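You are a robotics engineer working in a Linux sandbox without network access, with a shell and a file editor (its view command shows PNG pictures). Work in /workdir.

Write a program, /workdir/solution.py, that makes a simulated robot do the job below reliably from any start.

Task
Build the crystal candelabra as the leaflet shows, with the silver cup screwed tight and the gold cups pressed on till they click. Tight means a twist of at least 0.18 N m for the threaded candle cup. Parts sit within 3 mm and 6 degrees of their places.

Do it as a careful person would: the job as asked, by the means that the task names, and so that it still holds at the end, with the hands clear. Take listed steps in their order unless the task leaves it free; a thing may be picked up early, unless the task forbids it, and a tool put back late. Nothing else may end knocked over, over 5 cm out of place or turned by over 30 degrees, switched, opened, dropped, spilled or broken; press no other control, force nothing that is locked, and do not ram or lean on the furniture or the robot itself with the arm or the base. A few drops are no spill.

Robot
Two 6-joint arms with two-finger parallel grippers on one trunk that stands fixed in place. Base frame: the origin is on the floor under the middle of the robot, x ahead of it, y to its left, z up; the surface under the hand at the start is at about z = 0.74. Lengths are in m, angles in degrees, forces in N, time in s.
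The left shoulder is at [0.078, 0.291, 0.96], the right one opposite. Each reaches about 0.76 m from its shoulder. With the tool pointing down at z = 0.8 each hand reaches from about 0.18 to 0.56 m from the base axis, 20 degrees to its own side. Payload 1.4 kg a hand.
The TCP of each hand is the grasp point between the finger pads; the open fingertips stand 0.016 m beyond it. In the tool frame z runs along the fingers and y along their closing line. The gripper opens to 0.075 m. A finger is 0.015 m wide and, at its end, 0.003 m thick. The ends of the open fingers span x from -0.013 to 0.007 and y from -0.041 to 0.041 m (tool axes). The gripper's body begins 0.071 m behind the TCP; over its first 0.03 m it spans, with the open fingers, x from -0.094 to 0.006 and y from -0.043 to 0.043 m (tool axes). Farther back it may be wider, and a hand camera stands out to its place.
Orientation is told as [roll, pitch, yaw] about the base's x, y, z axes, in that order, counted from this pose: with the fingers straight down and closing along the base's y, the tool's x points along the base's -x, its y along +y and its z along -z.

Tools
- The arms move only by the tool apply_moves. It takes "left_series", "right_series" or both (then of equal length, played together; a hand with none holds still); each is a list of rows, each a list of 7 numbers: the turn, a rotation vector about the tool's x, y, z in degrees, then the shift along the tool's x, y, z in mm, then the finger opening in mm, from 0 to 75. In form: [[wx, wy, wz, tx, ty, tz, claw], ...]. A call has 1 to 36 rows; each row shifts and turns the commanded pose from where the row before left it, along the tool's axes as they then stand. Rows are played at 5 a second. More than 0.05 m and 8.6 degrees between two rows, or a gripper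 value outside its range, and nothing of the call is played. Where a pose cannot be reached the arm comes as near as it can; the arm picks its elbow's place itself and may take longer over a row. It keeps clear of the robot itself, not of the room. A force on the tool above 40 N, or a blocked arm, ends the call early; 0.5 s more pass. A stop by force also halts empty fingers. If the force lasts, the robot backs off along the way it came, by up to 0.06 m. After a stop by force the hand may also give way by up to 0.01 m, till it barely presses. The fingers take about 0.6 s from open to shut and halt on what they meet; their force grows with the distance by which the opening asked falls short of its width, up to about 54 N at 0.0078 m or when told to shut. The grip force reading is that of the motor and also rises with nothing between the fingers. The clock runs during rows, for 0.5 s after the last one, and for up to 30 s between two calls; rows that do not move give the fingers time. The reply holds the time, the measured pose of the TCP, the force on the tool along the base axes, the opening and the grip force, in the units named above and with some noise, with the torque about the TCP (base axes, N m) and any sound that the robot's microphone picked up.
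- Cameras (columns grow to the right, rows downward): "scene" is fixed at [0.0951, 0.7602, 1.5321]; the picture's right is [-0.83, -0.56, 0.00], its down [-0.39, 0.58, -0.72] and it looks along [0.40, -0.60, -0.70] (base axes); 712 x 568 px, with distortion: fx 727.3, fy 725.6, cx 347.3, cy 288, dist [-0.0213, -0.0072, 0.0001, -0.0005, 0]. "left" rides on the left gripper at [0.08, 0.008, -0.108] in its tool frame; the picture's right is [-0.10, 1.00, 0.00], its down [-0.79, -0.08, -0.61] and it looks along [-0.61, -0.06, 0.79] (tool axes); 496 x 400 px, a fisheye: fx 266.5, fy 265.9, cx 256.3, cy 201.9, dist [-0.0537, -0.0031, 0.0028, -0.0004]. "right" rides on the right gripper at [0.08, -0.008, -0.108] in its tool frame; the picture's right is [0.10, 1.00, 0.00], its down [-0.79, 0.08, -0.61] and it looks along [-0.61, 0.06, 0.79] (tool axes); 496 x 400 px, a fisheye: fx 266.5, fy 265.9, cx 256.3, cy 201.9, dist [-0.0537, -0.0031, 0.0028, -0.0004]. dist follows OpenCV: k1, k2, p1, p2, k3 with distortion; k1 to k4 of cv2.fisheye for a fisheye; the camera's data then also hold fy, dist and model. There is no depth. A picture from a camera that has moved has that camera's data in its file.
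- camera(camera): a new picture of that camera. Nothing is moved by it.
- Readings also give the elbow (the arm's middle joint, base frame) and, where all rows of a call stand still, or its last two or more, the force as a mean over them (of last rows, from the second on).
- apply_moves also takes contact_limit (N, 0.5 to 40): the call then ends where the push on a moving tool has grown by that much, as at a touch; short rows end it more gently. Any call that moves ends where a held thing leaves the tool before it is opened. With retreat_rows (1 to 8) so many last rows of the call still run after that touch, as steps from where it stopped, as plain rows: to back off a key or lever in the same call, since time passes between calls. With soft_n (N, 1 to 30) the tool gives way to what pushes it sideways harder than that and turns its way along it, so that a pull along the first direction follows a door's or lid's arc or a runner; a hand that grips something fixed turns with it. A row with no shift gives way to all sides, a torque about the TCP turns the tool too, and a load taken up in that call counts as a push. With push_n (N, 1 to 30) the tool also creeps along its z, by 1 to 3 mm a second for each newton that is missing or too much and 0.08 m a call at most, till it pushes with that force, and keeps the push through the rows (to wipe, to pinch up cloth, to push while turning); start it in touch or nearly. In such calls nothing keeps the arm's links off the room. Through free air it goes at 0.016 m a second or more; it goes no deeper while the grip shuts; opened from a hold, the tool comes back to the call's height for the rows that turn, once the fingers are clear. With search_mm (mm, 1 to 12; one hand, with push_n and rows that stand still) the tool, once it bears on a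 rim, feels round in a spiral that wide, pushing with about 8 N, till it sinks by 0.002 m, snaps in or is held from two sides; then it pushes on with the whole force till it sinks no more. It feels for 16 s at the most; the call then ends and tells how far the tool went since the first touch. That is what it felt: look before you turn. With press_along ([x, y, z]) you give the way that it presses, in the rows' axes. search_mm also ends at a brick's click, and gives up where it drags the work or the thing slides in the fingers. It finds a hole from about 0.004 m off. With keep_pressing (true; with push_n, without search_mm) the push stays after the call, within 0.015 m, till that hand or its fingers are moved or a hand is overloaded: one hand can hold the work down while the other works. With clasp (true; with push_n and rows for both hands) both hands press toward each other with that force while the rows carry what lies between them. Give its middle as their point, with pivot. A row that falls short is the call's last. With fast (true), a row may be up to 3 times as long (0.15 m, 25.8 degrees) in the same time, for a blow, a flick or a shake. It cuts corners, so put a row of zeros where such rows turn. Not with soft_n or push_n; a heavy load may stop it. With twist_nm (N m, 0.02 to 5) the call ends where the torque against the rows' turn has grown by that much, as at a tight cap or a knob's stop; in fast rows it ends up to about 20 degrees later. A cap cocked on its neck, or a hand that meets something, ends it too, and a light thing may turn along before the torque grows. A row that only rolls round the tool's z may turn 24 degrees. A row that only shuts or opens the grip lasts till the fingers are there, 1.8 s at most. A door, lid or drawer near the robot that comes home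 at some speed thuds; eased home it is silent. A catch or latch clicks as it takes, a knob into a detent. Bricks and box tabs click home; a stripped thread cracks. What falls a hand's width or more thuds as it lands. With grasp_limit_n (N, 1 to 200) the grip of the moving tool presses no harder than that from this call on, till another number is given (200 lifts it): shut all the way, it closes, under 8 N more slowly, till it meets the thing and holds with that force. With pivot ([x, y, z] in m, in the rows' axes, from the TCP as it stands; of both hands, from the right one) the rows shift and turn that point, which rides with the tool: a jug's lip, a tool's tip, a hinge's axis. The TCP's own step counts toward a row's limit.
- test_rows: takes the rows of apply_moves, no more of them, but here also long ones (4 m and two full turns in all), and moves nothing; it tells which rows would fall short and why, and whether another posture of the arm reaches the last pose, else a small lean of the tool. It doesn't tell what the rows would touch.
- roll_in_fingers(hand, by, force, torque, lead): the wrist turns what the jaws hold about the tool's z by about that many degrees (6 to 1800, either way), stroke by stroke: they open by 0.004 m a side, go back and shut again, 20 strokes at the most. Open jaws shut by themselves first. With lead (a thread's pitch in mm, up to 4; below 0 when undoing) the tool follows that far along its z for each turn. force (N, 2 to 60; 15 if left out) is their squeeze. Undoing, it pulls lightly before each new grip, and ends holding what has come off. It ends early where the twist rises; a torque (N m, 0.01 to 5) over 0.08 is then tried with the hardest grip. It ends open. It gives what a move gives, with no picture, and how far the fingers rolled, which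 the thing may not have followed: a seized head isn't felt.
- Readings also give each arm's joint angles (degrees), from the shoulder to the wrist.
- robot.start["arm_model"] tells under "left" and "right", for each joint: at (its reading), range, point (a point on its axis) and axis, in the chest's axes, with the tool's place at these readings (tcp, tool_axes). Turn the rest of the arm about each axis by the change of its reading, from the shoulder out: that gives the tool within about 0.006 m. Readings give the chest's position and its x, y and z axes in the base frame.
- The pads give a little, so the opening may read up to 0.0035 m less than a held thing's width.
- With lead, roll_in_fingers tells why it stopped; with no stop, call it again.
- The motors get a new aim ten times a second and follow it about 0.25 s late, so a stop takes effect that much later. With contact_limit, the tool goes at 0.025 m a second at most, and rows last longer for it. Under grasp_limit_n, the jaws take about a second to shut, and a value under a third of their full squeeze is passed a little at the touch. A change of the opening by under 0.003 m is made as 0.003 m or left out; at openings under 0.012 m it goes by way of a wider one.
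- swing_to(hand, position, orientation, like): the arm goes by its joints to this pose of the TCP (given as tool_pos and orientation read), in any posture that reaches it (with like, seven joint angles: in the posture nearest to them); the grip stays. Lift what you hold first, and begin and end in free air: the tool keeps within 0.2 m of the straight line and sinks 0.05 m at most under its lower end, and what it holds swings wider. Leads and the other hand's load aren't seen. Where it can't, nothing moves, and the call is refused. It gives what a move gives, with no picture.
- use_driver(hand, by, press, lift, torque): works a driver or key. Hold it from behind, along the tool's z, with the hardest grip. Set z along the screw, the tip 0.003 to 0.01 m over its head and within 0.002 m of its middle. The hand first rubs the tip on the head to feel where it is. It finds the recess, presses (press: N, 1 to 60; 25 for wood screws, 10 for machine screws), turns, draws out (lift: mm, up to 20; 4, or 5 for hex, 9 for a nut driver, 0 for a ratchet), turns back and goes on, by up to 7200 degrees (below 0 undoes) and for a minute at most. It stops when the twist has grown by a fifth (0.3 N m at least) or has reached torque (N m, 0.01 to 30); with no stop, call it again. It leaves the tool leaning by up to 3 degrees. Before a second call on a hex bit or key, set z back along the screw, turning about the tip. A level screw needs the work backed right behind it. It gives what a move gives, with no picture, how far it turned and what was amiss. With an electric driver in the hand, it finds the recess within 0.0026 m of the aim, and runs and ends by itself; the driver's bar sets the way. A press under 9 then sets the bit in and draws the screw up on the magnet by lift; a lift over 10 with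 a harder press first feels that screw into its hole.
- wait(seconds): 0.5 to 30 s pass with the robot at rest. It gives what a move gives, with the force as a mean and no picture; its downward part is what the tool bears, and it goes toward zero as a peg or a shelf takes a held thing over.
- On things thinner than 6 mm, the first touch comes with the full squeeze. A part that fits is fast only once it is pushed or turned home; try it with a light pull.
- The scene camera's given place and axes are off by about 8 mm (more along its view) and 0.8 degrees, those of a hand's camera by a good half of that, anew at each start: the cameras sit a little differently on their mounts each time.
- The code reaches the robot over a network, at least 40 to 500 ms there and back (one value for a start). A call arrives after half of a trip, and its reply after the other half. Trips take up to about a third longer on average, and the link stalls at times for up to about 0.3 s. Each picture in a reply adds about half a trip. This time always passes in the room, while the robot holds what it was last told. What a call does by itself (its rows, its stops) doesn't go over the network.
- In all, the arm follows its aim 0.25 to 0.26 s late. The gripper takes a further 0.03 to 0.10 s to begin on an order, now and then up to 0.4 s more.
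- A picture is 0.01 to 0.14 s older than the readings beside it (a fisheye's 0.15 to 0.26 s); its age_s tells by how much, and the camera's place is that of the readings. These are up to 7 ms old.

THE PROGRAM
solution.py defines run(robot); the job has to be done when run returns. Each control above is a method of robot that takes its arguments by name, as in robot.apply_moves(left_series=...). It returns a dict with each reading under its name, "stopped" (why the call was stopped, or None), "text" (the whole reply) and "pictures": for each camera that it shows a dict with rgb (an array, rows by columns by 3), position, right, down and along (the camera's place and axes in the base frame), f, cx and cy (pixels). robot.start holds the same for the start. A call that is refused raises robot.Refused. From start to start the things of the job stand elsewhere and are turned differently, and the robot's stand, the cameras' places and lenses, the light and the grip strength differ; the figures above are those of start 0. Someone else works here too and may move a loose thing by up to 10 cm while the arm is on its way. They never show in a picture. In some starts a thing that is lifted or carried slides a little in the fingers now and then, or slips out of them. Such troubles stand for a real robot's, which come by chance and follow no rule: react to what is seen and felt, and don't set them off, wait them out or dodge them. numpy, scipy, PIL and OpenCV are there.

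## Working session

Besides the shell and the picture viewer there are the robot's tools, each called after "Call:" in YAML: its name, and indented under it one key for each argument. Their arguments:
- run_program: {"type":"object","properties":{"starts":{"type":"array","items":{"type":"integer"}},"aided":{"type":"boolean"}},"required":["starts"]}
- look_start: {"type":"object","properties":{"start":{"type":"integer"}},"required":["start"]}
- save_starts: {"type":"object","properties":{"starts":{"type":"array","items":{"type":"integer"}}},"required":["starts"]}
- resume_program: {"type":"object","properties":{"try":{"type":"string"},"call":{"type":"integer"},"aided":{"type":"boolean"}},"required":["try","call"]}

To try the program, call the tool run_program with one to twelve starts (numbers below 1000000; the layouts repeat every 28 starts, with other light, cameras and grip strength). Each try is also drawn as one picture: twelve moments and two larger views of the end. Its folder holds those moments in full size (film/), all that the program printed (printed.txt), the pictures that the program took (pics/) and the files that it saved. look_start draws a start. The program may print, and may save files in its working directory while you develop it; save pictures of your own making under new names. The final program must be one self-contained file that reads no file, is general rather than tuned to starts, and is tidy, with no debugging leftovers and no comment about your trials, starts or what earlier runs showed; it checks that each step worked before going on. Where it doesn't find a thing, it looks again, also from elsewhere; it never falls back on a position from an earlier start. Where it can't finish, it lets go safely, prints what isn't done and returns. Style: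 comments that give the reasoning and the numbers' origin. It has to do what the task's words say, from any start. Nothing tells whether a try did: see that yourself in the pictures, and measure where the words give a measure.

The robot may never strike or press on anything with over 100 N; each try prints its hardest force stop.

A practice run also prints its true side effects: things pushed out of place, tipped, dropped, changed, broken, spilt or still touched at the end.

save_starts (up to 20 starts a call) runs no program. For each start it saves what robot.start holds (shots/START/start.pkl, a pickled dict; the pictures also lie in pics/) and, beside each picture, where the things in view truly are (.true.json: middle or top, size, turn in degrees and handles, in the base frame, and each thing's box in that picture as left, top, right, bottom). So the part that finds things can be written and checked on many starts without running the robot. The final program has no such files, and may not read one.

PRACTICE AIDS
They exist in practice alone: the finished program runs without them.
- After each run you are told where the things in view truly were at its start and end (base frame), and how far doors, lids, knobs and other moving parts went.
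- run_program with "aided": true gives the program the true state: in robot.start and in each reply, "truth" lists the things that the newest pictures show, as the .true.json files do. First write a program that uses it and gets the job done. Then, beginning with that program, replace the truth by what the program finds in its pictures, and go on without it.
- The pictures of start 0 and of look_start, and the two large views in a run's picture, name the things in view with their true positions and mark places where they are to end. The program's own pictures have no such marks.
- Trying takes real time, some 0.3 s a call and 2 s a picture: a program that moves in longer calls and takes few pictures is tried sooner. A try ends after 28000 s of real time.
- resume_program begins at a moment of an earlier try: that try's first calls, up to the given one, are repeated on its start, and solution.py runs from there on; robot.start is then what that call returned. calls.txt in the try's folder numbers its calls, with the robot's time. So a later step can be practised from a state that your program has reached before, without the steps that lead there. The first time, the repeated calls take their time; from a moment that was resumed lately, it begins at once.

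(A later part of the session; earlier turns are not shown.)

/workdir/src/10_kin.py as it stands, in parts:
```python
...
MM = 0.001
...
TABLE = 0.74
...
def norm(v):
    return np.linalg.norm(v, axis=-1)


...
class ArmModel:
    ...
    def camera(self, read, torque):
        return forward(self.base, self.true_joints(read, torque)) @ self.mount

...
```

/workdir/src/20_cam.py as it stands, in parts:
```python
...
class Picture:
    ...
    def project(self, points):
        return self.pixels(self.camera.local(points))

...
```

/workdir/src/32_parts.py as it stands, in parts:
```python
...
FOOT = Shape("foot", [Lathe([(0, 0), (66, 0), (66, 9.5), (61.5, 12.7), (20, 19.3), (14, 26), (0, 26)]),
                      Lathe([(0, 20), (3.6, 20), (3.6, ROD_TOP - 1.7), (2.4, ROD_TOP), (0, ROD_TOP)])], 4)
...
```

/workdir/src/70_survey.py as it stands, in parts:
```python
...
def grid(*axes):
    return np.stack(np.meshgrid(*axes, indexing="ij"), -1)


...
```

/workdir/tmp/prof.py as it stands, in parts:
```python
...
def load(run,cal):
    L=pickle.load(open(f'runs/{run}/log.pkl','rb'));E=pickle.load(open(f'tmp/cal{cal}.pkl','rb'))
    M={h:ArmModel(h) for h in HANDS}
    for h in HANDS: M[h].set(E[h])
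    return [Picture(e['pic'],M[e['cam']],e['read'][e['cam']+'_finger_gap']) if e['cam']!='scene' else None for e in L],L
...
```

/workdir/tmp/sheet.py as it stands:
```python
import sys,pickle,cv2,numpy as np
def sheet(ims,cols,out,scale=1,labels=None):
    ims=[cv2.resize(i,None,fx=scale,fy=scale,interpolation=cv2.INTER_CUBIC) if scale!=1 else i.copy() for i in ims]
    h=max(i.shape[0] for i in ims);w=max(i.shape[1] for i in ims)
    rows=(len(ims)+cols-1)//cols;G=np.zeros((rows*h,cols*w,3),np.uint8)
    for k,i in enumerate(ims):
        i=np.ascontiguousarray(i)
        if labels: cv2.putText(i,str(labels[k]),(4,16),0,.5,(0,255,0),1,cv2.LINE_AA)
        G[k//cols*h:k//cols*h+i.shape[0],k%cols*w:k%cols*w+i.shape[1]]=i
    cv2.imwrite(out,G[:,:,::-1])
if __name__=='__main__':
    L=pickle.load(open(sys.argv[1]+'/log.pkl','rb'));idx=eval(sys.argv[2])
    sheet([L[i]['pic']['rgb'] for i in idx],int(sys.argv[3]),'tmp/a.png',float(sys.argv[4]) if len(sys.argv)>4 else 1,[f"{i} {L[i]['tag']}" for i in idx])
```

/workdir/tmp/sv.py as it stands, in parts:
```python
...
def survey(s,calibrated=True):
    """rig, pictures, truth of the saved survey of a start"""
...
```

Call:
run_program:
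  starts: [0,2,3,4,5,6,7,9,12,22]
  aided: true

```text
start 0: the program ran to its end; ended at 129 s after 79 calls; force stops 0; side effects: none; picture: runs/031_start0/film.png
truly, at the start (base frame, m): candelabra foot middle [0.593, 0.098, 0.825], turned 177.0 degrees; large crystal ball middle [0.558, 0.48, 0.757], turned 179.0 degrees; spacer ring middle [0.503, -0.009, 0.747], turned 154.0 degrees; large crystal ball middle [0.494, -0.072, 0.757], turned -54.0 degrees; cross arm middle [0.375, 0.275, 0.761], turned -90.0 degrees; small crystal ball middle [0.494, 0.473, 0.755], turned 12.0 degrees; drip dish middle [0.405, -0.082, 0.746], turned 130.0 degrees; drip dish middle [0.264, -0.048, 0.746], turned -59.0 degrees; drip dish middle [0.314, -0.134, 0.746], turned -173.0 degrees; taper candle middle [0.579, -0.202, 0.798], turned -92.0 degrees; taper candle middle [0.577, -0.263, 0.798], turned -92.0 degrees; taper candle middle [0.574, -0.325, 0.798], turned -92.0 degrees; crystal drop middle [0.505, 0.294, 0.746], turned -125.0 degrees; crystal drop middle [0.456, 0.045, 0.746], turned 74.0 degrees; crystal drop middle [0.727, 0.462, 0.746], turned -122.0 degrees; crystal drop middle [0.627, 0.453, 0.746], turned 91.0 degrees
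truly, at the end (base frame, m): candelabra foot middle [0.593, 0.098, 0.825], turned 177.0 degrees; large crystal ball middle [0.558, 0.48, 0.757], turned 179.0 degrees; spacer ring middle [0.503, -0.009, 0.747], turned 154.0 degrees; large crystal ball middle [0.494, -0.072, 0.757], turned -54.0 degrees; cross arm middle [0.375, 0.275, 0.761], turned -90.0 degrees; small crystal ball middle [0.494, 0.473, 0.755], turned 12.0 degrees; drip dish middle [0.405, -0.082, 0.746], turned 130.0 degrees; drip dish middle [0.264, -0.048, 0.746], turned -59.0 degrees; drip dish middle [0.314, -0.134, 0.746], turned -173.0 degrees; taper candle middle [0.579, -0.202, 0.798], turned -92.0 degrees; taper candle middle [0.577, -0.263, 0.798], turned -92.0 degrees; taper candle middle [0.574, -0.325, 0.798], turned -92.0 degrees; crystal drop middle [0.505, 0.294, 0.746], turned -125.0 degrees; crystal drop middle [0.456, 0.045, 0.746], turned 74.0 degrees; crystal drop middle [0.727, 0.462, 0.746], turned -122.0 degrees; crystal drop middle [0.627, 0.453, 0.746], turned 91.0 degrees

start 2: the program ran to its end; ended at 128 s after 79 calls; force stops 0; side effects: none; picture: runs/031_start2/film.png
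truly, at the start (base frame, m): candelabra foot middle [0.499, 0.034, 0.825], turned -89.0 degrees; large crystal ball middle [0.477, 0.41, 0.757], turned 70.0 degrees; spacer ring middle [0.605, 0.095, 0.747], turned -36.0 degrees; large crystal ball middle [0.41, 0.486, 0.757], turned 16.0 degrees; cross arm middle [0.316, 0.297, 0.761], turned 104.0 degrees; small crystal ball middle [0.604, 0.0, 0.755], turned 9.0 degrees; drip dish middle [0.464, -0.134, 0.746], turned 164.0 degrees; drip dish middle [0.35, -0.269, 0.746], turned 104.0 degrees; drip dish middle [0.322, 0.036, 0.746], turned 151.0 degrees; taper candle middle [0.565, -0.178, 0.798], turned -90.0 degrees; taper candle middle [0.565, -0.24, 0.798], turned -90.0 degrees; taper candle middle [0.565, -0.302, 0.798], turned -90.0 degrees; crystal drop middle [0.679, 0.487, 0.746], turned 9.0 degrees; crystal drop middle [0.453, 0.221, 0.746], turned 155.0 degrees; crystal drop middle [0.565, 0.156, 0.746], turned -126.0 degrees; crystal drop middle [0.497, 0.309, 0.746], turned 135.0 degrees
truly, at the end (base frame, m): candelabra foot middle [0.499, 0.034, 0.825], turned -89.0 degrees; large crystal ball middle [0.477, 0.41, 0.757], turned 70.0 degrees; spacer ring middle [0.605, 0.095, 0.747], turned -36.0 degrees; large crystal ball middle [0.41, 0.486, 0.757], turned 16.0 degrees; cross arm middle [0.316, 0.297, 0.761], turned 104.0 degrees; small crystal ball middle [0.604, 0.0, 0.755], turned 9.0 degrees; drip dish middle [0.464, -0.134, 0.746], turned 164.0 degrees; drip dish middle [0.35, -0.269, 0.746], turned 104.0 degrees; drip dish middle [0.322, 0.036, 0.746], turned 151.0 degrees; taper candle middle [0.565, -0.178, 0.798], turned -90.0 degrees; taper candle middle [0.565, -0.24, 0.798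], turned -90.0 degrees; taper candle middle [0.565, -0.302, 0.798], turned -90.0 degrees; crystal drop middle [0.679, 0.487, 0.746], turned 9.0 degrees; crystal drop middle [0.453, 0.221, 0.746], turned 155.0 degrees; crystal drop middle [0.565, 0.156, 0.746], turned -126.0 degrees; crystal drop middle [0.497, 0.309, 0.746], turned 135.0 degrees

start 3: the program ran to its end; ended at 123 s after 79 calls; force stops 0; side effects: none; picture: runs/031_start3/film.png
truly, at the start (base frame, m): candelabra foot middle [0.536, 0.137, 0.825], turned 96.0 degrees; large crystal ball middle [0.619, 0.374, 0.757], turned 0.0 degrees; spacer ring middle [0.467, -0.06, 0.747], turned -99.0 degrees; large crystal ball middle [0.447, 0.292, 0.757], turned -43.0 degrees; cross arm middle [0.314, 0.305, 0.761], turned -96.0 degrees; small crystal ball middle [0.652, 0.462, 0.755], turned -165.0 degrees; drip dish middle [0.36, -0.111, 0.746], turned 100.0 degrees; drip dish middle [0.358, -0.198, 0.746], turned 17.0 degrees; drip dish middle [0.563, -0.019, 0.746], turned -77.0 degrees; taper candle middle [0.511, -0.13, 0.798], turned -92.0 degrees; taper candle middle [0.509, -0.192, 0.798], turned -92.0 degrees; taper candle middle [0.507, -0.254, 0.798], turned -92.0 degrees; crystal drop middle [0.599, 0.437, 0.746], turned -45.0 degrees; crystal drop middle [0.61, 0.307, 0.746], turned -58.0 degrees; crystal drop middle [0.463, 0.401, 0.746], turned -4.0 degrees; crystal drop middle [0.5, 0.442, 0.746], turned 167.0 degrees
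truly, at the end (base frame, m): candelabra foot middle [0.525, 0.187, 0.825], turned 96.0 degrees; large crystal ball middle [0.619, 0.374, 0.757], turned 0.0 degrees; spacer ring middle [0.467, -0.06, 0.747], turned -99.0 degrees; large crystal ball middle [0.447, 0.292, 0.757], turned -43.0 degrees; cross arm middle [0.314, 0.305, 0.761], turned -96.0 degrees; small crystal ball middle [0.652, 0.462, 0.755], turned -165.0 degrees; drip dish middle [0.36, -0.111, 0.746], turned 100.0 degrees; drip dish middle [0.358, -0.198, 0.746], turned 17.0 degrees; drip dish middle [0.563, -0.019, 0.746], turned -77.0 degrees; taper candle middle [0.511, -0.13, 0.798], turned -92.0 degrees; taper candle middle [0.509, -0.192, 0.798], turned -92.0 degrees; taper candle middle [0.507, -0.254, 0.798], turned -92.0 degrees; crystal drop middle [0.599, 0.437, 0.746], turned -45.0 degrees; crystal drop middle [0.61, 0.307, 0.746], turned -58.0 degrees; crystal drop middle [0.463, 0.401, 0.746], turned -4.0 degrees; crystal drop middle [0.5, 0.442, 0.746], turned 167.0 degrees

start 4: the program ran to its end; ended at 130 s after 79 calls; force stops 0; side effects: none; picture: runs/031_start4/film.png
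truly, at the start (base frame, m): candelabra foot middle [0.366, -0.279, 0.825], turned 167.0 degrees; large crystal ball middle [0.568, 0.563, 0.757], turned -99.0 degrees; spacer ring middle [0.607, 0.362, 0.747], turned -150.0 degrees; large crystal ball middle [0.668, 0.451, 0.757], turned -7.0 degrees; cross arm middle [0.361, 0.326, 0.761], turned -93.0 degrees; small crystal ball middle [0.346, 0.503, 0.755], turned -156.0 degrees; drip dish middle [0.359, 0.081, 0.746], turned -15.0 degrees; drip dish middle [0.213, 0.189, 0.746], turned 133.0 degrees; drip dish middle [0.262, -0.146, 0.746], turned -154.0 degrees; taper candle middle [0.453, -0.019, 0.798], turned -82.0 degrees; taper candle middle [0.462, -0.08, 0.798], turned -82.0 degrees; taper candle middle [0.471, -0.142, 0.798], turned -82.0 degrees; crystal drop middle [0.41, 0.541, 0.746], turned 16.0 degrees; crystal drop middle [0.486, 0.071, 0.746], turned 49.0 degrees; crystal drop middle [0.628, 0.255, 0.746], turned 175.0 degrees; crystal drop middle [0.592, 0.149, 0.746], turned 0.0 degrees
truly, at the end (base frame, m): candelabra foot middle [0.366, -0.279, 0.825], turned 167.0 degrees; large crystal ball middle [0.568, 0.563, 0.757], turned -99.0 degrees; spacer ring middle [0.607, 0.362, 0.747], turned -150.0 degrees; large crystal ball middle [0.668, 0.451, 0.757], turned -7.0 degrees; cross arm middle [0.361, 0.326, 0.761], turned -93.0 degrees; small crystal ball middle [0.346, 0.503, 0.755], turned -156.0 degrees; drip dish middle [0.359, 0.081, 0.746], turned -15.0 degrees; drip dish middle [0.213, 0.189, 0.746], turned 133.0 degrees; drip dish middle [0.262, -0.146, 0.746], turned -154.0 degrees; taper candle middle [0.453, -0.019, 0.798], turned -82.0 degrees; taper candle middle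 [0.462, -0.08, 0.798], turned -82.0 degrees; taper candle middle [0.471, -0.142, 0.798], turned -82.0 degrees; crystal drop middle [0.41, 0.541, 0.746], turned 16.0 degrees; crystal drop middle [0.486, 0.071, 0.746], turned 49.0 degrees; crystal drop middle [0.628, 0.255, 0.746], turned 175.0 degrees; crystal drop middle [0.592, 0.149, 0.746], turned 0.0 degrees

start 5: the program ran to its end; ended at 123 s after 79 calls; force stops 0; side effects: none; picture: runs/031_start5/film.png
truly, at the start (base frame, m): candelabra foot middle [0.525, -0.055, 0.825], turned 91.0 degrees; large crystal ball middle [0.279, 0.397, 0.757], turned 115.0 degrees; spacer ring middle [0.495, 0.084, 0.747], turned 176.0 degrees; large crystal ball middle [0.458, 0.155, 0.757], turned 0.0 degrees; cross arm middle [0.305, 0.152, 0.761], turned -77.0 degrees; small crystal ball middle [0.59, 0.487, 0.755], turned -88.0 degrees; drip dish middle [0.569, 0.114, 0.746], turned -114.0 degrees; drip dish middle [0.276, -0.168, 0.746], turned -24.0 degrees; drip dish middle [0.394, -0.306, 0.746], turned 66.0 degrees; taper candle middle [0.53, -0.216, 0.798], turned -83.0 degrees; taper candle middle [0.538, -0.278, 0.798], turned -83.0 degrees; taper candle middle [0.545, -0.339, 0.798], turned -83.0 degrees; crystal drop middle [0.45, 0.231, 0.746], turned 156.0 degrees; crystal drop middle [0.492, 0.321, 0.746], turned -163.0 degrees; crystal drop middle [0.445, 0.434, 0.746], turned 162.0 degrees; crystal drop middle [0.612, 0.293, 0.746], turned -163.0 degrees
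truly, at the end (base frame, m): candelabra foot middle [0.525, -0.055, 0.825], turned 91.0 degrees; large crystal ball middle [0.279, 0.397, 0.757], turned 115.0 degrees; spacer ring middle [0.495, 0.084, 0.747], turned 176.0 degrees; large crystal ball middle [0.458, 0.155, 0.757], turned 0.0 degrees; cross arm middle [0.305, 0.152, 0.761], turned -77.0 degrees; small crystal ball middle [0.59, 0.487, 0.755], turned -88.0 degrees; drip dish middle [0.569, 0.114, 0.746], turned -114.0 degrees; drip dish middle [0.276, -0.168, 0.746], turned -24.0 degrees; drip dish middle [0.394, -0.306, 0.746], turned 66.0 degrees; taper candle middle [0.53, -0.216, 0.798], turned -83.0 degrees; taper candle middle [0.538, -0.278, 0.798], turned -83.0 degrees; taper candle middle [0.545, -0.339, 0.798], turned -83.0 degrees; crystal drop middle [0.45, 0.231, 0.746], turned 156.0 degrees; crystal drop middle [0.492, 0.321, 0.746], turned -163.0 degrees; crystal drop middle [0.445, 0.434, 0.746], turned 162.0 degrees; crystal drop middle [0.612, 0.293, 0.746], turned -163.0 degrees

start 6: the program ran to its end; ended at 112 s after 79 calls; force stops 0; side effects: none; picture: runs/031_start6/film.png
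truly, at the start (base frame, m): candelabra foot middle [0.41, 0.09, 0.825], turned -90.0 degrees; large crystal ball middle [0.591, 0.443, 0.757], turned -154.0 degrees; spacer ring middle [0.558, -0.015, 0.747], turned 102.0 degrees; large crystal ball middle [0.274, 0.179, 0.757], turned -116.0 degrees; cross arm middle [0.246, 0.363, 0.761], turned -92.0 degrees; small crystal ball middle [0.535, 0.063, 0.755], turned -161.0 degrees; drip dish middle [0.314, -0.053, 0.746], turned -137.0 degrees; drip dish middle [0.451, -0.021, 0.746], turned -87.0 degrees; drip dish middle [0.262, -0.286, 0.746], turned 59.0 degrees; taper candle middle [0.463, -0.106, 0.798], turned -83.0 degrees; taper candle middle [0.471, -0.167, 0.798], turned -83.0 degrees; taper candle middle [0.478, -0.229, 0.798], turned -83.0 degrees; crystal drop middle [0.395, 0.254, 0.746], turned 9.0 degrees; crystal drop middle [0.538, 0.347, 0.746], turned 41.0 degrees; crystal drop middle [0.376, 0.345, 0.746], turned 18.0 degrees; crystal drop middle [0.508, 0.201, 0.746], turned 112.0 degrees
truly, at the end (base frame, m): candelabra foot middle [0.41, 0.09, 0.825], turned -90.0 degrees; large crystal ball middle [0.591, 0.443, 0.757], turned -154.0 degrees; spacer ring middle [0.558, -0.015, 0.747], turned 102.0 degrees; large crystal ball middle [0.274, 0.179, 0.757], turned -116.0 degrees; cross arm middle [0.246, 0.363, 0.761], turned -92.0 degrees; small crystal ball middle [0.535, 0.063, 0.755], turned -161.0 degrees; drip dish middle [0.314, -0.053, 0.746], turned -137.0 degrees; drip dish middle [0.451, -0.021, 0.746], turned -87.0 degrees; drip dish middle [0.262, -0.286, 0.746], turned 59.0 degrees; taper candle middle [0.463, -0.106, 0.798], turned -83.0 degrees; taper candle middle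 [0.471, -0.167, 0.798], turned -83.0 degrees; taper candle middle [0.478, -0.229, 0.798], turned -83.0 degrees; crystal drop middle [0.395, 0.254, 0.746], turned 9.0 degrees; crystal drop middle [0.538, 0.347, 0.746], turned 41.0 degrees; crystal drop middle [0.376, 0.345, 0.746], turned 18.0 degrees; crystal drop middle [0.508, 0.201, 0.746], turned 112.0 degrees

start 7: the program ran to its end; ended at 117 s after 79 calls; force stops 0; side effects: none; picture: runs/031_start7/film.png
truly, at the start (base frame, m): candelabra foot middle [0.455, 0.094, 0.825], turned -91.0 degrees; large crystal ball middle [0.429, 0.567, 0.757], turned 108.0 degrees; spacer ring middle [0.506, 0.209, 0.747], turned -80.0 degrees; large crystal ball middle [0.707, 0.346, 0.757], turned 171.0 degrees; cross arm middle [0.303, 0.362, 0.761], turned -85.0 degrees; small crystal ball middle [0.638, 0.351, 0.755], turned -159.0 degrees; drip dish middle [0.238, -0.109, 0.746], turned 93.0 degrees; drip dish middle [0.382, -0.23, 0.746], turned -85.0 degrees; drip dish middle [0.276, -0.292, 0.746], turned -70.0 degrees; taper candle middle [0.584, -0.142, 0.798], turned -87.0 degrees; taper candle middle [0.587, -0.204, 0.798], turned -87.0 degrees; taper candle middle [0.59, -0.266, 0.798], turned -87.0 degrees; crystal drop middle [0.457, 0.392, 0.746], turned 131.0 degrees; crystal drop middle [0.429, 0.468, 0.746], turned -172.0 degrees; crystal drop middle [0.588, 0.203, 0.746], turned -146.0 degrees; crystal drop middle [0.326, 0.11, 0.746], turned 67.0 degrees
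truly, at the end (base frame, m): candelabra foot middle [0.455, 0.024, 0.825], turned -92.0 degrees; large crystal ball middle [0.429, 0.567, 0.757], turned 108.0 degrees; spacer ring middle [0.506, 0.209, 0.747], turned -80.0 degrees; large crystal ball middle [0.707, 0.346, 0.757], turned 171.0 degrees; cross arm middle [0.303, 0.362, 0.761], turned -85.0 degrees; small crystal ball middle [0.638, 0.351, 0.755], turned -159.0 degrees; drip dish middle [0.238, -0.109, 0.746], turned 93.0 degrees; drip dish middle [0.382, -0.23, 0.746], turned -85.0 degrees; drip dish middle [0.276, -0.292, 0.746], turned -70.0 degrees; taper candle middle [0.584, -0.142, 0.798], turned -87.0 degrees; taper candle middle [0.587, -0.204, 0.798], turned -87.0 degrees; taper candle middle [0.59, -0.266, 0.798], turned -87.0 degrees; crystal drop middle [0.457, 0.392, 0.746], turned 131.0 degrees; crystal drop middle [0.429, 0.468, 0.746], turned -172.0 degrees; crystal drop middle [0.588, 0.203, 0.746], turned -146.0 degrees; crystal drop middle [0.326, 0.11, 0.746], turned 67.0 degrees

start 9: the program ran to its end; ended at 121 s after 79 calls; force stops 0; side effects: none; picture: runs/031_start9/film.png
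truly, at the start (base frame, m): candelabra foot middle [0.4, -0.113, 0.825], turned 88.0 degrees; large crystal ball middle [0.776, 0.164, 0.757], turned -175.0 degrees; spacer ring middle [0.563, 0.027, 0.747], turned 115.0 degrees; large crystal ball middle [0.481, 0.134, 0.757], turned 89.0 degrees; cross arm middle [0.352, 0.157, 0.761], turned 96.0 degrees; small crystal ball middle [0.662, 0.271, 0.755], turned -143.0 degrees; drip dish middle [0.605, -0.166, 0.746], turned -106.0 degrees; drip dish middle [0.446, -0.451, 0.746], turned 178.0 degrees; drip dish middle [0.468, -0.277, 0.746], turned -45.0 degrees; taper candle middle [0.576, -0.287, 0.798], turned -90.0 degrees; taper candle middle [0.576, -0.349, 0.798], turned -90.0 degrees; taper candle middle [0.577, -0.411, 0.798], turned -90.0 degrees; crystal drop middle [0.501, 0.28, 0.746], turned -169.0 degrees; crystal drop middle [0.479, 0.387, 0.746], turned 135.0 degrees; crystal drop middle [0.55, 0.208, 0.746], turned -160.0 degrees; crystal drop middle [0.649, -0.093, 0.746], turned 136.0 degrees
truly, at the end (base frame, m): candelabra foot middle [0.4, -0.113, 0.825], turned 88.0 degrees; large crystal ball middle [0.776, 0.164, 0.757], turned -175.0 degrees; spacer ring middle [0.563, 0.027, 0.747], turned 115.0 degrees; large crystal ball middle [0.481, 0.134, 0.757], turned 89.0 degrees; cross arm middle [0.352, 0.157, 0.761], turned 96.0 degrees; small crystal ball middle [0.662, 0.271, 0.755], turned -143.0 degrees; drip dish middle [0.605, -0.166, 0.746], turned -106.0 degrees; drip dish middle [0.446, -0.451, 0.746], turned 178.0 degrees; drip dish middle [0.468, -0.277, 0.746], turned -45.0 degrees; taper candle middle [0.576, -0.287, 0.798], turned -90.0 degrees; taper candle middle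 [0.576, -0.349, 0.798], turned -90.0 degrees; taper candle middle [0.577, -0.411, 0.798], turned -90.0 degrees; crystal drop middle [0.501, 0.28, 0.746], turned -169.0 degrees; crystal drop middle [0.479, 0.387, 0.746], turned 135.0 degrees; crystal drop middle [0.55, 0.208, 0.746], turned -160.0 degrees; crystal drop middle [0.649, -0.093, 0.746], turned 136.0 degrees

start 12: the program ran to its end; ended at 131 s after 79 calls; force stops 0; side effects: none; picture: runs/031_start12/film.png
truly, at the start (base frame, m): candelabra foot middle [0.438, -0.011, 0.825], turned -178.0 degrees; large crystal ball middle [0.442, 0.554, 0.757], turned -89.0 degrees; spacer ring middle [0.362, 0.119, 0.747], turned 87.0 degrees; large crystal ball middle [0.601, 0.175, 0.757], turned -69.0 degrees; cross arm middle [0.333, 0.3, 0.761], turned 80.0 degrees; small crystal ball middle [0.495, 0.174, 0.755], turned -47.0 degrees; drip dish middle [0.425, -0.136, 0.746], turned 40.0 degrees; drip dish middle [0.391, -0.286, 0.746], turned -121.0 degrees; drip dish middle [0.282, 0.0, 0.746], turned 63.0 degrees; taper candle middle [0.553, -0.054, 0.798], turned -87.0 degrees; taper candle middle [0.556, -0.116, 0.798], turned -87.0 degrees; taper candle middle [0.559, -0.178, 0.798], turned -87.0 degrees; crystal drop middle [0.48, 0.348, 0.746], turned -98.0 degrees; crystal drop middle [0.477, 0.429, 0.746], turned -100.0 degrees; crystal drop middle [0.728, 0.402, 0.746], turned -2.0 degrees; crystal drop middle [0.673, 0.398, 0.746], turned -6.0 degrees
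truly, at the end (base frame, m): candelabra foot middle [0.438, -0.011, 0.825], turned -178.0 degrees; large crystal ball middle [0.442, 0.554, 0.757], turned -89.0 degrees; spacer ring middle [0.362, 0.119, 0.747], turned 87.0 degrees; large crystal ball middle [0.601, 0.175, 0.757], turned -69.0 degrees; cross arm middle [0.333, 0.3, 0.761], turned 80.0 degrees; small crystal ball middle [0.495, 0.174, 0.755], turned -47.0 degrees; drip dish middle [0.425, -0.136, 0.746], turned 40.0 degrees; drip dish middle [0.391, -0.286, 0.746], turned -121.0 degrees; drip dish middle [0.282, 0.0, 0.746], turned 63.0 degrees; taper candle middle [0.553, -0.054, 0.798], turned -87.0 degrees; taper candle middle [0.556, -0.116, 0.798], turned -87.0 degrees; taper candle middle [0.559, -0.178, 0.798], turned -87.0 degrees; crystal drop middle [0.48, 0.348, 0.746], turned -98.0 degrees; crystal drop middle [0.477, 0.429, 0.746], turned -100.0 degrees; crystal drop middle [0.728, 0.402, 0.746], turned -2.0 degrees; crystal drop middle [0.673, 0.398, 0.746], turned -6.0 degrees

start 22: the program ran to its end; ended at 108 s after 79 calls; force stops 0; side effects: none; picture: runs/031_start22/film.png
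truly, at the start (base frame, m): candelabra foot middle [0.509, 0.005, 0.825], turned -1.0 degrees; large crystal ball middle [0.744, 0.321, 0.757], turned 138.0 degrees; spacer ring middle [0.606, -0.081, 0.747], turned -91.0 degrees; large crystal ball middle [0.488, 0.481, 0.757], turned -171.0 degrees; cross arm middle [0.366, 0.267, 0.761], turned -82.0 degrees; small crystal ball middle [0.498, 0.17, 0.755], turned 175.0 degrees; drip dish middle [0.293, 0.027, 0.746], turned -95.0 degrees; drip dish middle [0.328, -0.393, 0.746], turned 78.0 degrees; drip dish middle [0.369, -0.195, 0.746], turned 96.0 degrees; taper candle middle [0.534, -0.276, 0.798], turned -79.0 degrees; taper candle middle [0.546, -0.337, 0.798], turned -79.0 degrees; taper candle middle [0.558, -0.397, 0.798], turned -79.0 degrees; crystal drop middle [0.665, 0.301, 0.746], turned 1.0 degrees; crystal drop middle [0.573, 0.456, 0.746], turned 92.0 degrees; crystal drop middle [0.395, -0.002, 0.746], turned 41.0 degrees; crystal drop middle [0.681, 0.196, 0.746], turned 20.0 degrees
truly, at the end (base frame, m): candelabra foot middle [0.509, 0.005, 0.825], turned -1.0 degrees; large crystal ball middle [0.744, 0.321, 0.757], turned 138.0 degrees; spacer ring middle [0.606, -0.081, 0.747], turned -91.0 degrees; large crystal ball middle [0.488, 0.481, 0.757], turned -171.0 degrees; cross arm middle [0.366, 0.267, 0.761], turned -82.0 degrees; small crystal ball middle [0.498, 0.17, 0.755], turned 175.0 degrees; drip dish middle [0.293, 0.027, 0.746], turned -95.0 degrees; drip dish middle [0.328, -0.393, 0.746], turned 78.0 degrees; drip dish middle [0.369, -0.195, 0.746], turned 96.0 degrees; taper candle middle [0.534, -0.276, 0.798], turned -79.0 degrees; taper candle middle [0.546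, -0.337, 0.798], turned -79.0 degrees; taper candle middle [0.558, -0.397, 0.798], turned -79.0 degrees; crystal drop middle [0.665, 0.301, 0.746], turned 1.0 degrees; crystal drop middle [0.573, 0.456, 0.746], turned 92.0 degrees; crystal drop middle [0.395, -0.002, 0.746], turned 41.0 degrees; crystal drop middle [0.681, 0.196, 0.746], turned 20.0 degrees
```

```bash
cd /workdir/tmp; cat > t.py <<'E'
from lib import *
for s in (3,7):
    L=pickle.load(open(f'/workdir/runs/031_start{s}/survey.pkl','rb'))
    for k,e in enumerate(L):
        f=[t['centre'][:2] for t in e['truth'] or [] if t['name']=='candelabra foot']
        print(s,k,e['hand'],e['reading']['t'],np.round(e['reading'][e['hand']+'_tool_pos'],2),f) if k<30 else 0
E
python3 t.py | awk 'NR%1==0' | head -64; (cat > c.py <<'E'
from sv import *
import sys
for s in map(int,sys.argv[1:]): survey(s)
E
python3 c.py 0 2 3 4 5 > c1.txt & python3 c.py 6 7 9 12 22 > c2.txt; wait; cat c1.txt c2.txt | cut -c1-200)
```

```text
3 0 left 3.3 [0.27 0.26 0.97] [[0.536, 0.137]]
3 1 left 6.2 [0.39 0.15 0.98] [[0.536, 0.137]]
3 2 left 8.5 [0.48 0.06 1.  ] [[0.536, 0.137]]
3 3 left 11.8 [0.63 0.34 0.98] [[0.525, 0.187]]
3 4 left 15.9 [0.26 0.09 0.99] [[0.525, 0.187]]
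3 5 left 20.3 [0.42 0.01 0.98] [[0.525, 0.187]]
3 6 left 24.8 [0.4  0.47 0.98] [[0.525, 0.187]]
3 7 left 27.6 [0.39 0.26 0.97] [[0.525, 0.187]]
3 8 left 30.7 [0.43 0.2  0.98] [[0.525, 0.187]]
3 9 left 32.8 [0.43 0.14 0.99] [[0.525, 0.187]]
3 10 left 35.3 [ 0.38 -0.03  1.  ] [[0.525, 0.187]]
3 11 left 39.2 [0.37 0.36 0.98] [[0.525, 0.187]]
3 12 left 41.5 [0.45 0.35 0.99] [[0.525, 0.187]]
3 13 left 45.5 [0.64 0.02 1.03] [[0.525, 0.187]]
3 14 left 49.1 [0.64 0.35 1.  ] [[0.525, 0.187]]
3 15 left 52.0 [0.46 0.53 0.99] [[0.525, 0.187]]
3 16 left 54.2 [0.36 0.45 0.98] [[0.525, 0.187]]
3 17 left 56.5 [0.23 0.4  0.98] [[0.525, 0.187]]
3 18 left 59.0 [0.4  0.39 0.99] [[0.525, 0.187]]
3 19 right 64.0 [ 0.27 -0.26  0.97] [[0.525, 0.187]]
3 20 right 66.9 [ 0.39 -0.14  0.98] [[0.525, 0.187]]
3 21 right 69.3 [ 0.48 -0.06  1.  ] [[0.525, 0.187]]
3 22 right 72.6 [ 0.63 -0.34  0.98] [[0.525, 0.187]]
3 23 right 76.7 [ 0.25 -0.09  0.99] [[0.525, 0.187]]
3 24 right 80.8 [ 0.42 -0.01  0.98] [[0.525, 0.187]]
3 25 right 85.4 [ 0.41 -0.47  0.98] [[0.525, 0.187]]
3 26 right 88.1 [ 0.39 -0.26  0.97] [[0.525, 0.187]]
3 27 right 91.2 [ 0.43 -0.2   0.98] [[0.525, 0.187]]
3 28 right 93.3 [ 0.43 -0.14  0.99] [[0.525, 0.187]]
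3 29 right 95.8 [0.38 0.03 1.  ] [[0.525, 0.187]]
7 0 left 3.2 [0.27 0.26 0.97] [[0.455, 0.094]]
7 1 left 6.0 [0.39 0.15 0.98] [[0.455, 0.024]]
7 2 left 8.1 [0.48 0.06 1.  ] [[0.455, 0.024]]
7 3 left 11.2 [0.63 0.34 0.98] [[0.455, 0.024]]
7 4 left 15.2 [0.26 0.09 0.99] [[0.455, 0.024]]
7 5 left 19.5 [0.41 0.01 0.98] [[0.455, 0.024]]
7 6 left 23.9 [0.4  0.47 0.98] [[0.455, 0.024]]
7 7 left 26.5 [0.39 0.26 0.97] [[0.455, 0.024]]
7 8 left 29.4 [0.43 0.2  0.98] [[0.455, 0.024]]
7 9 left 31.4 [0.43 0.14 0.99] [[0.455, 0.024]]
7 10 left 33.8 [ 0.38 -0.03  1.  ] [[0.455, 0.024]]
7 11 left 37.6 [0.37 0.37 0.98] [[0.455, 0.024]]
7 12 left 39.7 [0.45 0.35 0.99] [[0.455, 0.024]]
7 13 left 43.5 [0.64 0.02 1.03] [[0.455, 0.024]]
7 14 left 47.0 [0.64 0.35 1.  ] [[0.455, 0.024]]
7 15 left 49.7 [0.46 0.53 0.99] [[0.455, 0.024]]
7 16 left 51.7 [0.36 0.45 0.97] [[0.455, 0.024]]
7 17 left 53.9 [0.23 0.4  0.97] [[0.455, 0.024]]
7 18 left 56.3 [0.4  0.39 0.99] [[0.455, 0.024]]
7 19 right 61.2 [ 0.27 -0.26  0.97] [[0.455, 0.024]]
7 20 right 64.0 [ 0.39 -0.15  0.98] [[0.455, 0.024]]
7 21 right 66.1 [ 0.48 -0.06  1.  ] [[0.455, 0.024]]
7 22 right 69.3 [ 0.63 -0.34  0.98] [[0.455, 0.024]]
7 23 right 73.3 [ 0.26 -0.09  0.99] [[0.455, 0.024]]
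7 24 right 77.3 [ 0.42 -0.01  0.98] [[0.455, 0.024]]
7 25 right 81.6 [ 0.41 -0.47  0.98] [[0.455, 0.024]]
7 26 right 84.1 [ 0.39 -0.26  0.97] [[0.455, 0.024]]
7 27 right 87.1 [ 0.43 -0.2   0.99] [[0.455, 0.024]]
7 28 right 89.1 [ 0.43 -0.14  0.99] [[0.455, 0.024]]
7 29 right 91.7 [0.38 0.03 1.  ] [[0.455, 0.024]]
calibrated 0 0.24 711 [103 295 458   0  16 454  13 238 218 188 402  93  65 295  45 128 168 102 237  91 254 353   0  14 434  24 185 161 182 387  97  20 202  47 108 181 131 241] 53.7
calibrated 2 0.23 688 [ 93 387 420  11  67 414   4 181 257 266 290 126  65 221  97 151 201 136 292 101 178 316   0   0 426  29 194 179 157 407  72  25 223   0 115 153 111 183] 51.7
calibrated 3 0.26 657 [103 312 361   9  62 391  15 232 277 214 318  89  79 149  34 119 211 157 290 148 198 303   0   2 414  14 219 165 123 390  56  17 212   0  68 119  82 159] 54.5
calibrated 4 0.24 603 [ 67 263 316   6  33 322   6 134 201 201 277  94  48 163  70 146 189 118 269 124 164 258   0   0 498  19 221 195 127 412  60  34 205   0  77 143  73 177] 57.7
calibrated 5 0.24 762 [113 354 420   0  84 413   9 247 220 251 366 130  44 270  92 153 239 157 322 112 222 342   0   5 505  25 249 217 211 421  95  32 195   0  75 155 118 166] 53.0
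calibrated 6 0.24 556 [ 57 261 249  59  70 235  75 142 269 196 167 135 130  55  58 118 182 167 284 146  84 174   0   7 396  29 189 151  52 379  42  33 137   0  74 125  91 156] 47.2
calibrated 7 0.25 665 [ 95 355 394  35  67 364  50 217 272 271 296 141  77 170  96 164 230 143 310  83 143 213   0   0 381   8 173 211 122 368  44  34 151   0  79 121  60 141] 49.9
calibrated 9 0.23 627 [122 192 344   0  11 462   0 217 191 118 438  31  42 215   8  76 152  75 185  62 256 301  16   0 343   0 152 183 216 246 107  49 141  96 144 154 147 248] 47.4
calibrated 12 0.24 634 [ 67 301 360   0  10 357   0 183 142 222 318 108  53 190 120 153 194 114 279 111 194 286   0   0 456  11 213 161 126 392  80  27 240  15 100 162 112 202] 61.8
calibrated 22 0.24 676 [169 145 234   0   0 425   2 217 206  79 379   2  31 185   0  70 131  96 193  93 376 396  30  25 418  29 243 282 291 312 138  77 199  84 158 204 194 307] 62.8
```

```bash
cd /workdir/tmp
cat > mos.py <<'E'
from sv import *
CELL=1.5*MM
XS,YS=np.arange(0.15,0.85,CELL),np.arange(-0.7,0.7,CELL)
def mosaic(P,z=TABLE+5*MM):
    G=grid(XS,YS,[z])[:,:,0]
    L=[]
    for p in P:
        px=p.project(G).astype(np.float32)
        way=G-p.camera.p
        ok=(cv2.remap(p.free,px,None,cv2.INTER_NEAREST)>0)&(norm(way[...,:2])<1.3*-way[...,2])
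        im=cv2.remap(p.rgb.astype(np.float32),px,None,cv2.INTER_LINEAR)
        core=ok&(G[...,0]>.25)&(G[...,0]<.68)
        if core.sum()<500: continue
        im/=np.median(im[core],0)
        im[~ok]=np.nan;L.append(im.astype(np.float16))
    L=np.sort(np.array(L),0);n=np.isfinite(L[...,0]).sum(0)
    return np.take_along_axis(L,(np.maximum(n-1,0)//2)[None,:,:,None],0)[0].astype(np.float32),n
if __name__=='__main__':
    ims=[]
    for s in map(int,sys.argv[1:]):
        rig,P,T=survey(s);t=time.time();M,n=mosaic(P);print(time.time()-t)
        ims.append(np.clip(np.nan_to_num(M)*110,0,255).astype('u1')[::-1,::-1])
    sheet(ims,2,'a.png',1,sys.argv[1:])
E
rm -f a.png; python3 mos.py 2 3 4 5 6 7
```

```text
2.52659273147583
2.567052125930786
2.645315647125244
2.576111316680908
2.645047187805176
2.565065383911133
```

View /workdir/tmp/a.png

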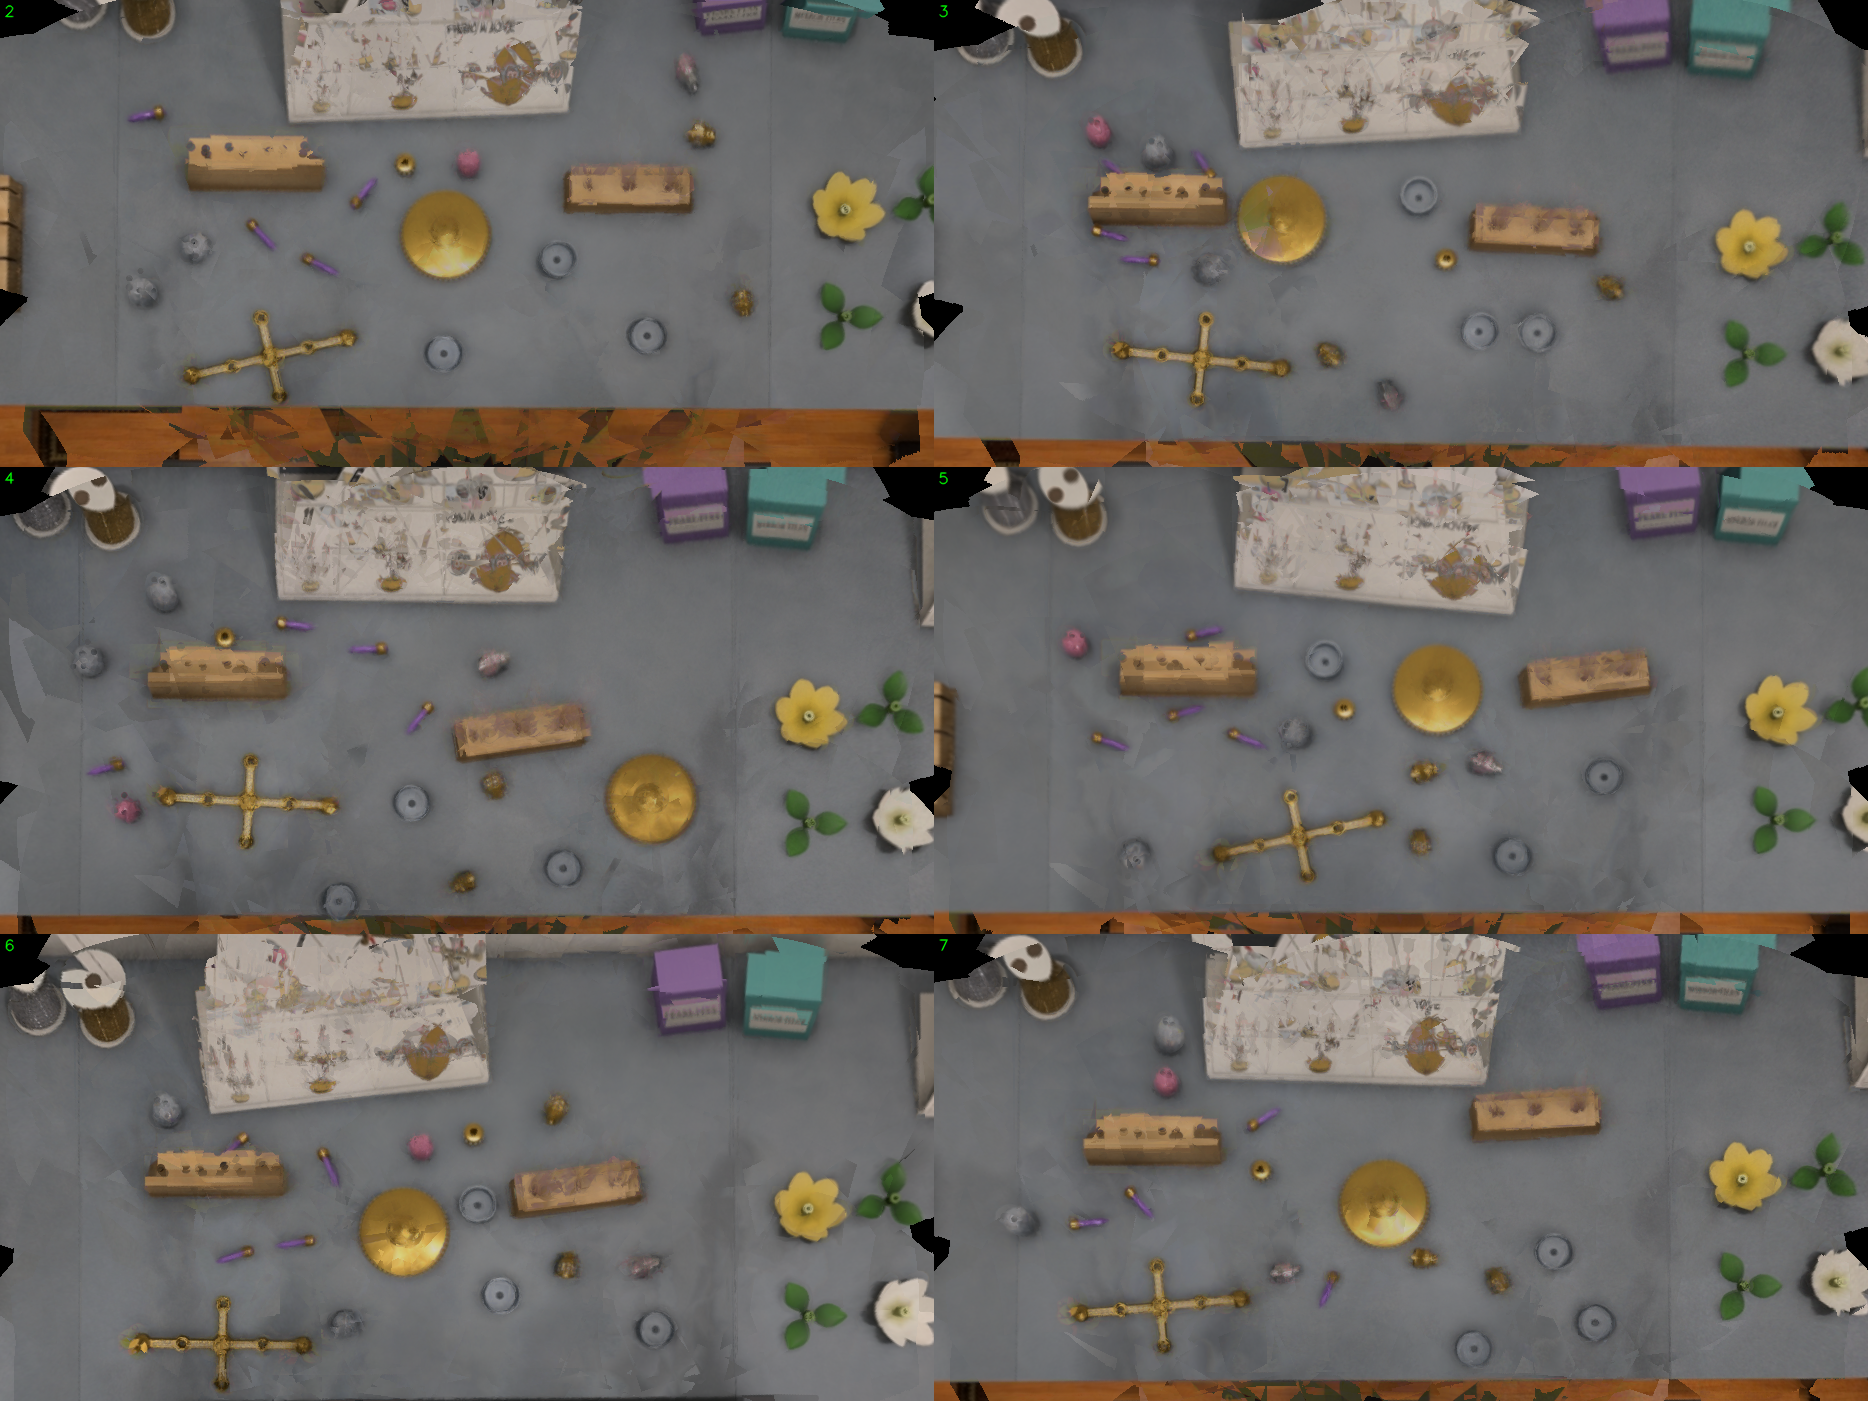

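```bash
cd /workdir/tmp; cat > t.py <<'E'
from sv import *
CELL=2*MM
XS,YS=np.arange(0.15,0.85,CELL),np.arange(-0.7,0.7,CELL)
def tints(p):
    log=np.log(cv2.GaussianBlur(p.rgb.astype(np.float32),(0,0),.7)+8)
    t=log@np.array([[1/3,1/3,1/3],[1,-1,0],[0,1,-1]],np.float32).T
    g=np.sqrt(sum((cv2.Scharr(t,cv2.CV_32F,*d)**2).sum(2) for d in((1,0),(0,1))))/32
    return np.dstack([t,cv2.GaussianBlur(g,(0,0),1.5)])
def mosaic(P,z):
    G=grid(XS,YS,[z])[:,:,0]
    L=[]
    for p in P:
        px=p.project(G).astype(np.float32)
        way=G-p.camera.p
        ok=(cv2.remap(p.free,px,None,cv2.INTER_NEAREST)>0)&(norm(way[...,:2])<1.3*-way[...,2])
        im=cv2.remap(tints(p),px,None,cv2.INTER_LINEAR)
        core=ok&(G[...,0]>.25)&(G[...,0]<.68)
        if core.sum()<500: continue
        im-=np.median(im[core],0)
        im[~ok]=np.nan;L.append(im.astype(np.float16))
    L=np.sort(np.array(L),0);n=np.isfinite(L[...,0]).sum(0)
    return np.take_along_axis(L,(np.maximum(n-1,0)//2)[None,:,:,None],0)[0].astype(np.float32),n
ims=[];import collections;S=collections.defaultdict(list)
for s in (2,3,4,9,12,22):
    rig,P,T=survey(s);M,n=mosaic(P,TABLE+12*MM);M=np.nan_to_num(M)
    for t in T:
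        c=np.array(t['centre']);d=np.hypot(*(grid(XS,YS)-c[:2]).transpose(2,0,1))<8*MM
        S[t['name']].append(M[d].mean(0))
    ims.append(np.dstack([np.clip(M[...,3]*5000,0,255)]*3).astype('u1')[::-1,::-1])
sheet(ims,2,'a.png',1)
for k,v in S.items(): print(k,len(v),np.percentile(v,[10,50,90],axis=0).T.round(3).tolist())
E
rm -f a.png; python3 t.py; python3 - <<'E'
import pickle
L=pickle.load(open('/workdir/runs/031_start2/survey.pkl','rb'))
print({t['name'] for e in L for t in e['truth']})
print(L[3]['truth'][0])
E
```

```text
candelabra foot 7 [[-0.371, -0.264, -0.22], [0.25, 0.262, 0.269], [0.764, 0.778, 0.791], [0.046, 0.081, 0.1]]
large crystal ball 12 [[-0.048, 0.085, 0.133], [0.01, 0.014, 0.018], [-0.002, 0.004, 0.008], [0.043, 0.05, 0.079]]
spacer ring 6 [[-0.42, -0.193, -0.104], [0.046, 0.155, 0.253], [0.097, 0.381, 0.701], [0.068, 0.164, 0.272]]
cross arm 6 [[-0.222, -0.096, 0.014], [0.165, 0.229, 0.252], [0.443, 0.67, 0.726], [0.147, 0.204, 0.239]]
small crystal ball 6 [[-0.057, 0.038, 0.086], [0.277, 0.442, 0.466], [-0.129, -0.125, -0.078], [0.065, 0.075, 0.087]]
drip dish 18 [[-0.068, 0.023, 0.085], [-0.016, -0.009, -0.006], [-0.023, -0.019, -0.017], [0.029, 0.046, 0.075]]
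taper candle 18 [[-0.318, -0.215, -0.08], [0.244, 0.262, 0.271], [0.201, 0.255, 0.313], [0.041, 0.052, 0.082]]
crystal drop 24 [[-0.191, -0.088, -0.001], [-0.004, 0.07, 0.175], [-0.25, -0.103, -0.003], [0.012, 0.07, 0.115]]
threaded candle cup 1 [[0.073, 0.073, 0.073], [0.082, 0.082, 0.082], [0.046, 0.046, 0.046], [0.118, 0.118, 0.118]]
push-on candle cup 1 [[0.074, 0.074, 0.074], [0.129, 0.129, 0.129], [0.318, 0.318, 0.318], [0.14, 0.14, 0.14]]
{'crystal drop', 'taper candle', 'large crystal ball', 'threaded candle cup', 'push-on candle cup', 'candelabra foot', 'small crystal ball', 'drip dish', 'spacer ring', 'cross arm'}
{'name': 'candelabra foot', 'centre': [0.499, 0.034, 0.825], 'size': [0.132, 0.132, 0.17], 'yaw': -89.0, 'tilt': 0, 'foot_top_z': [0.74, 0.91]}
```

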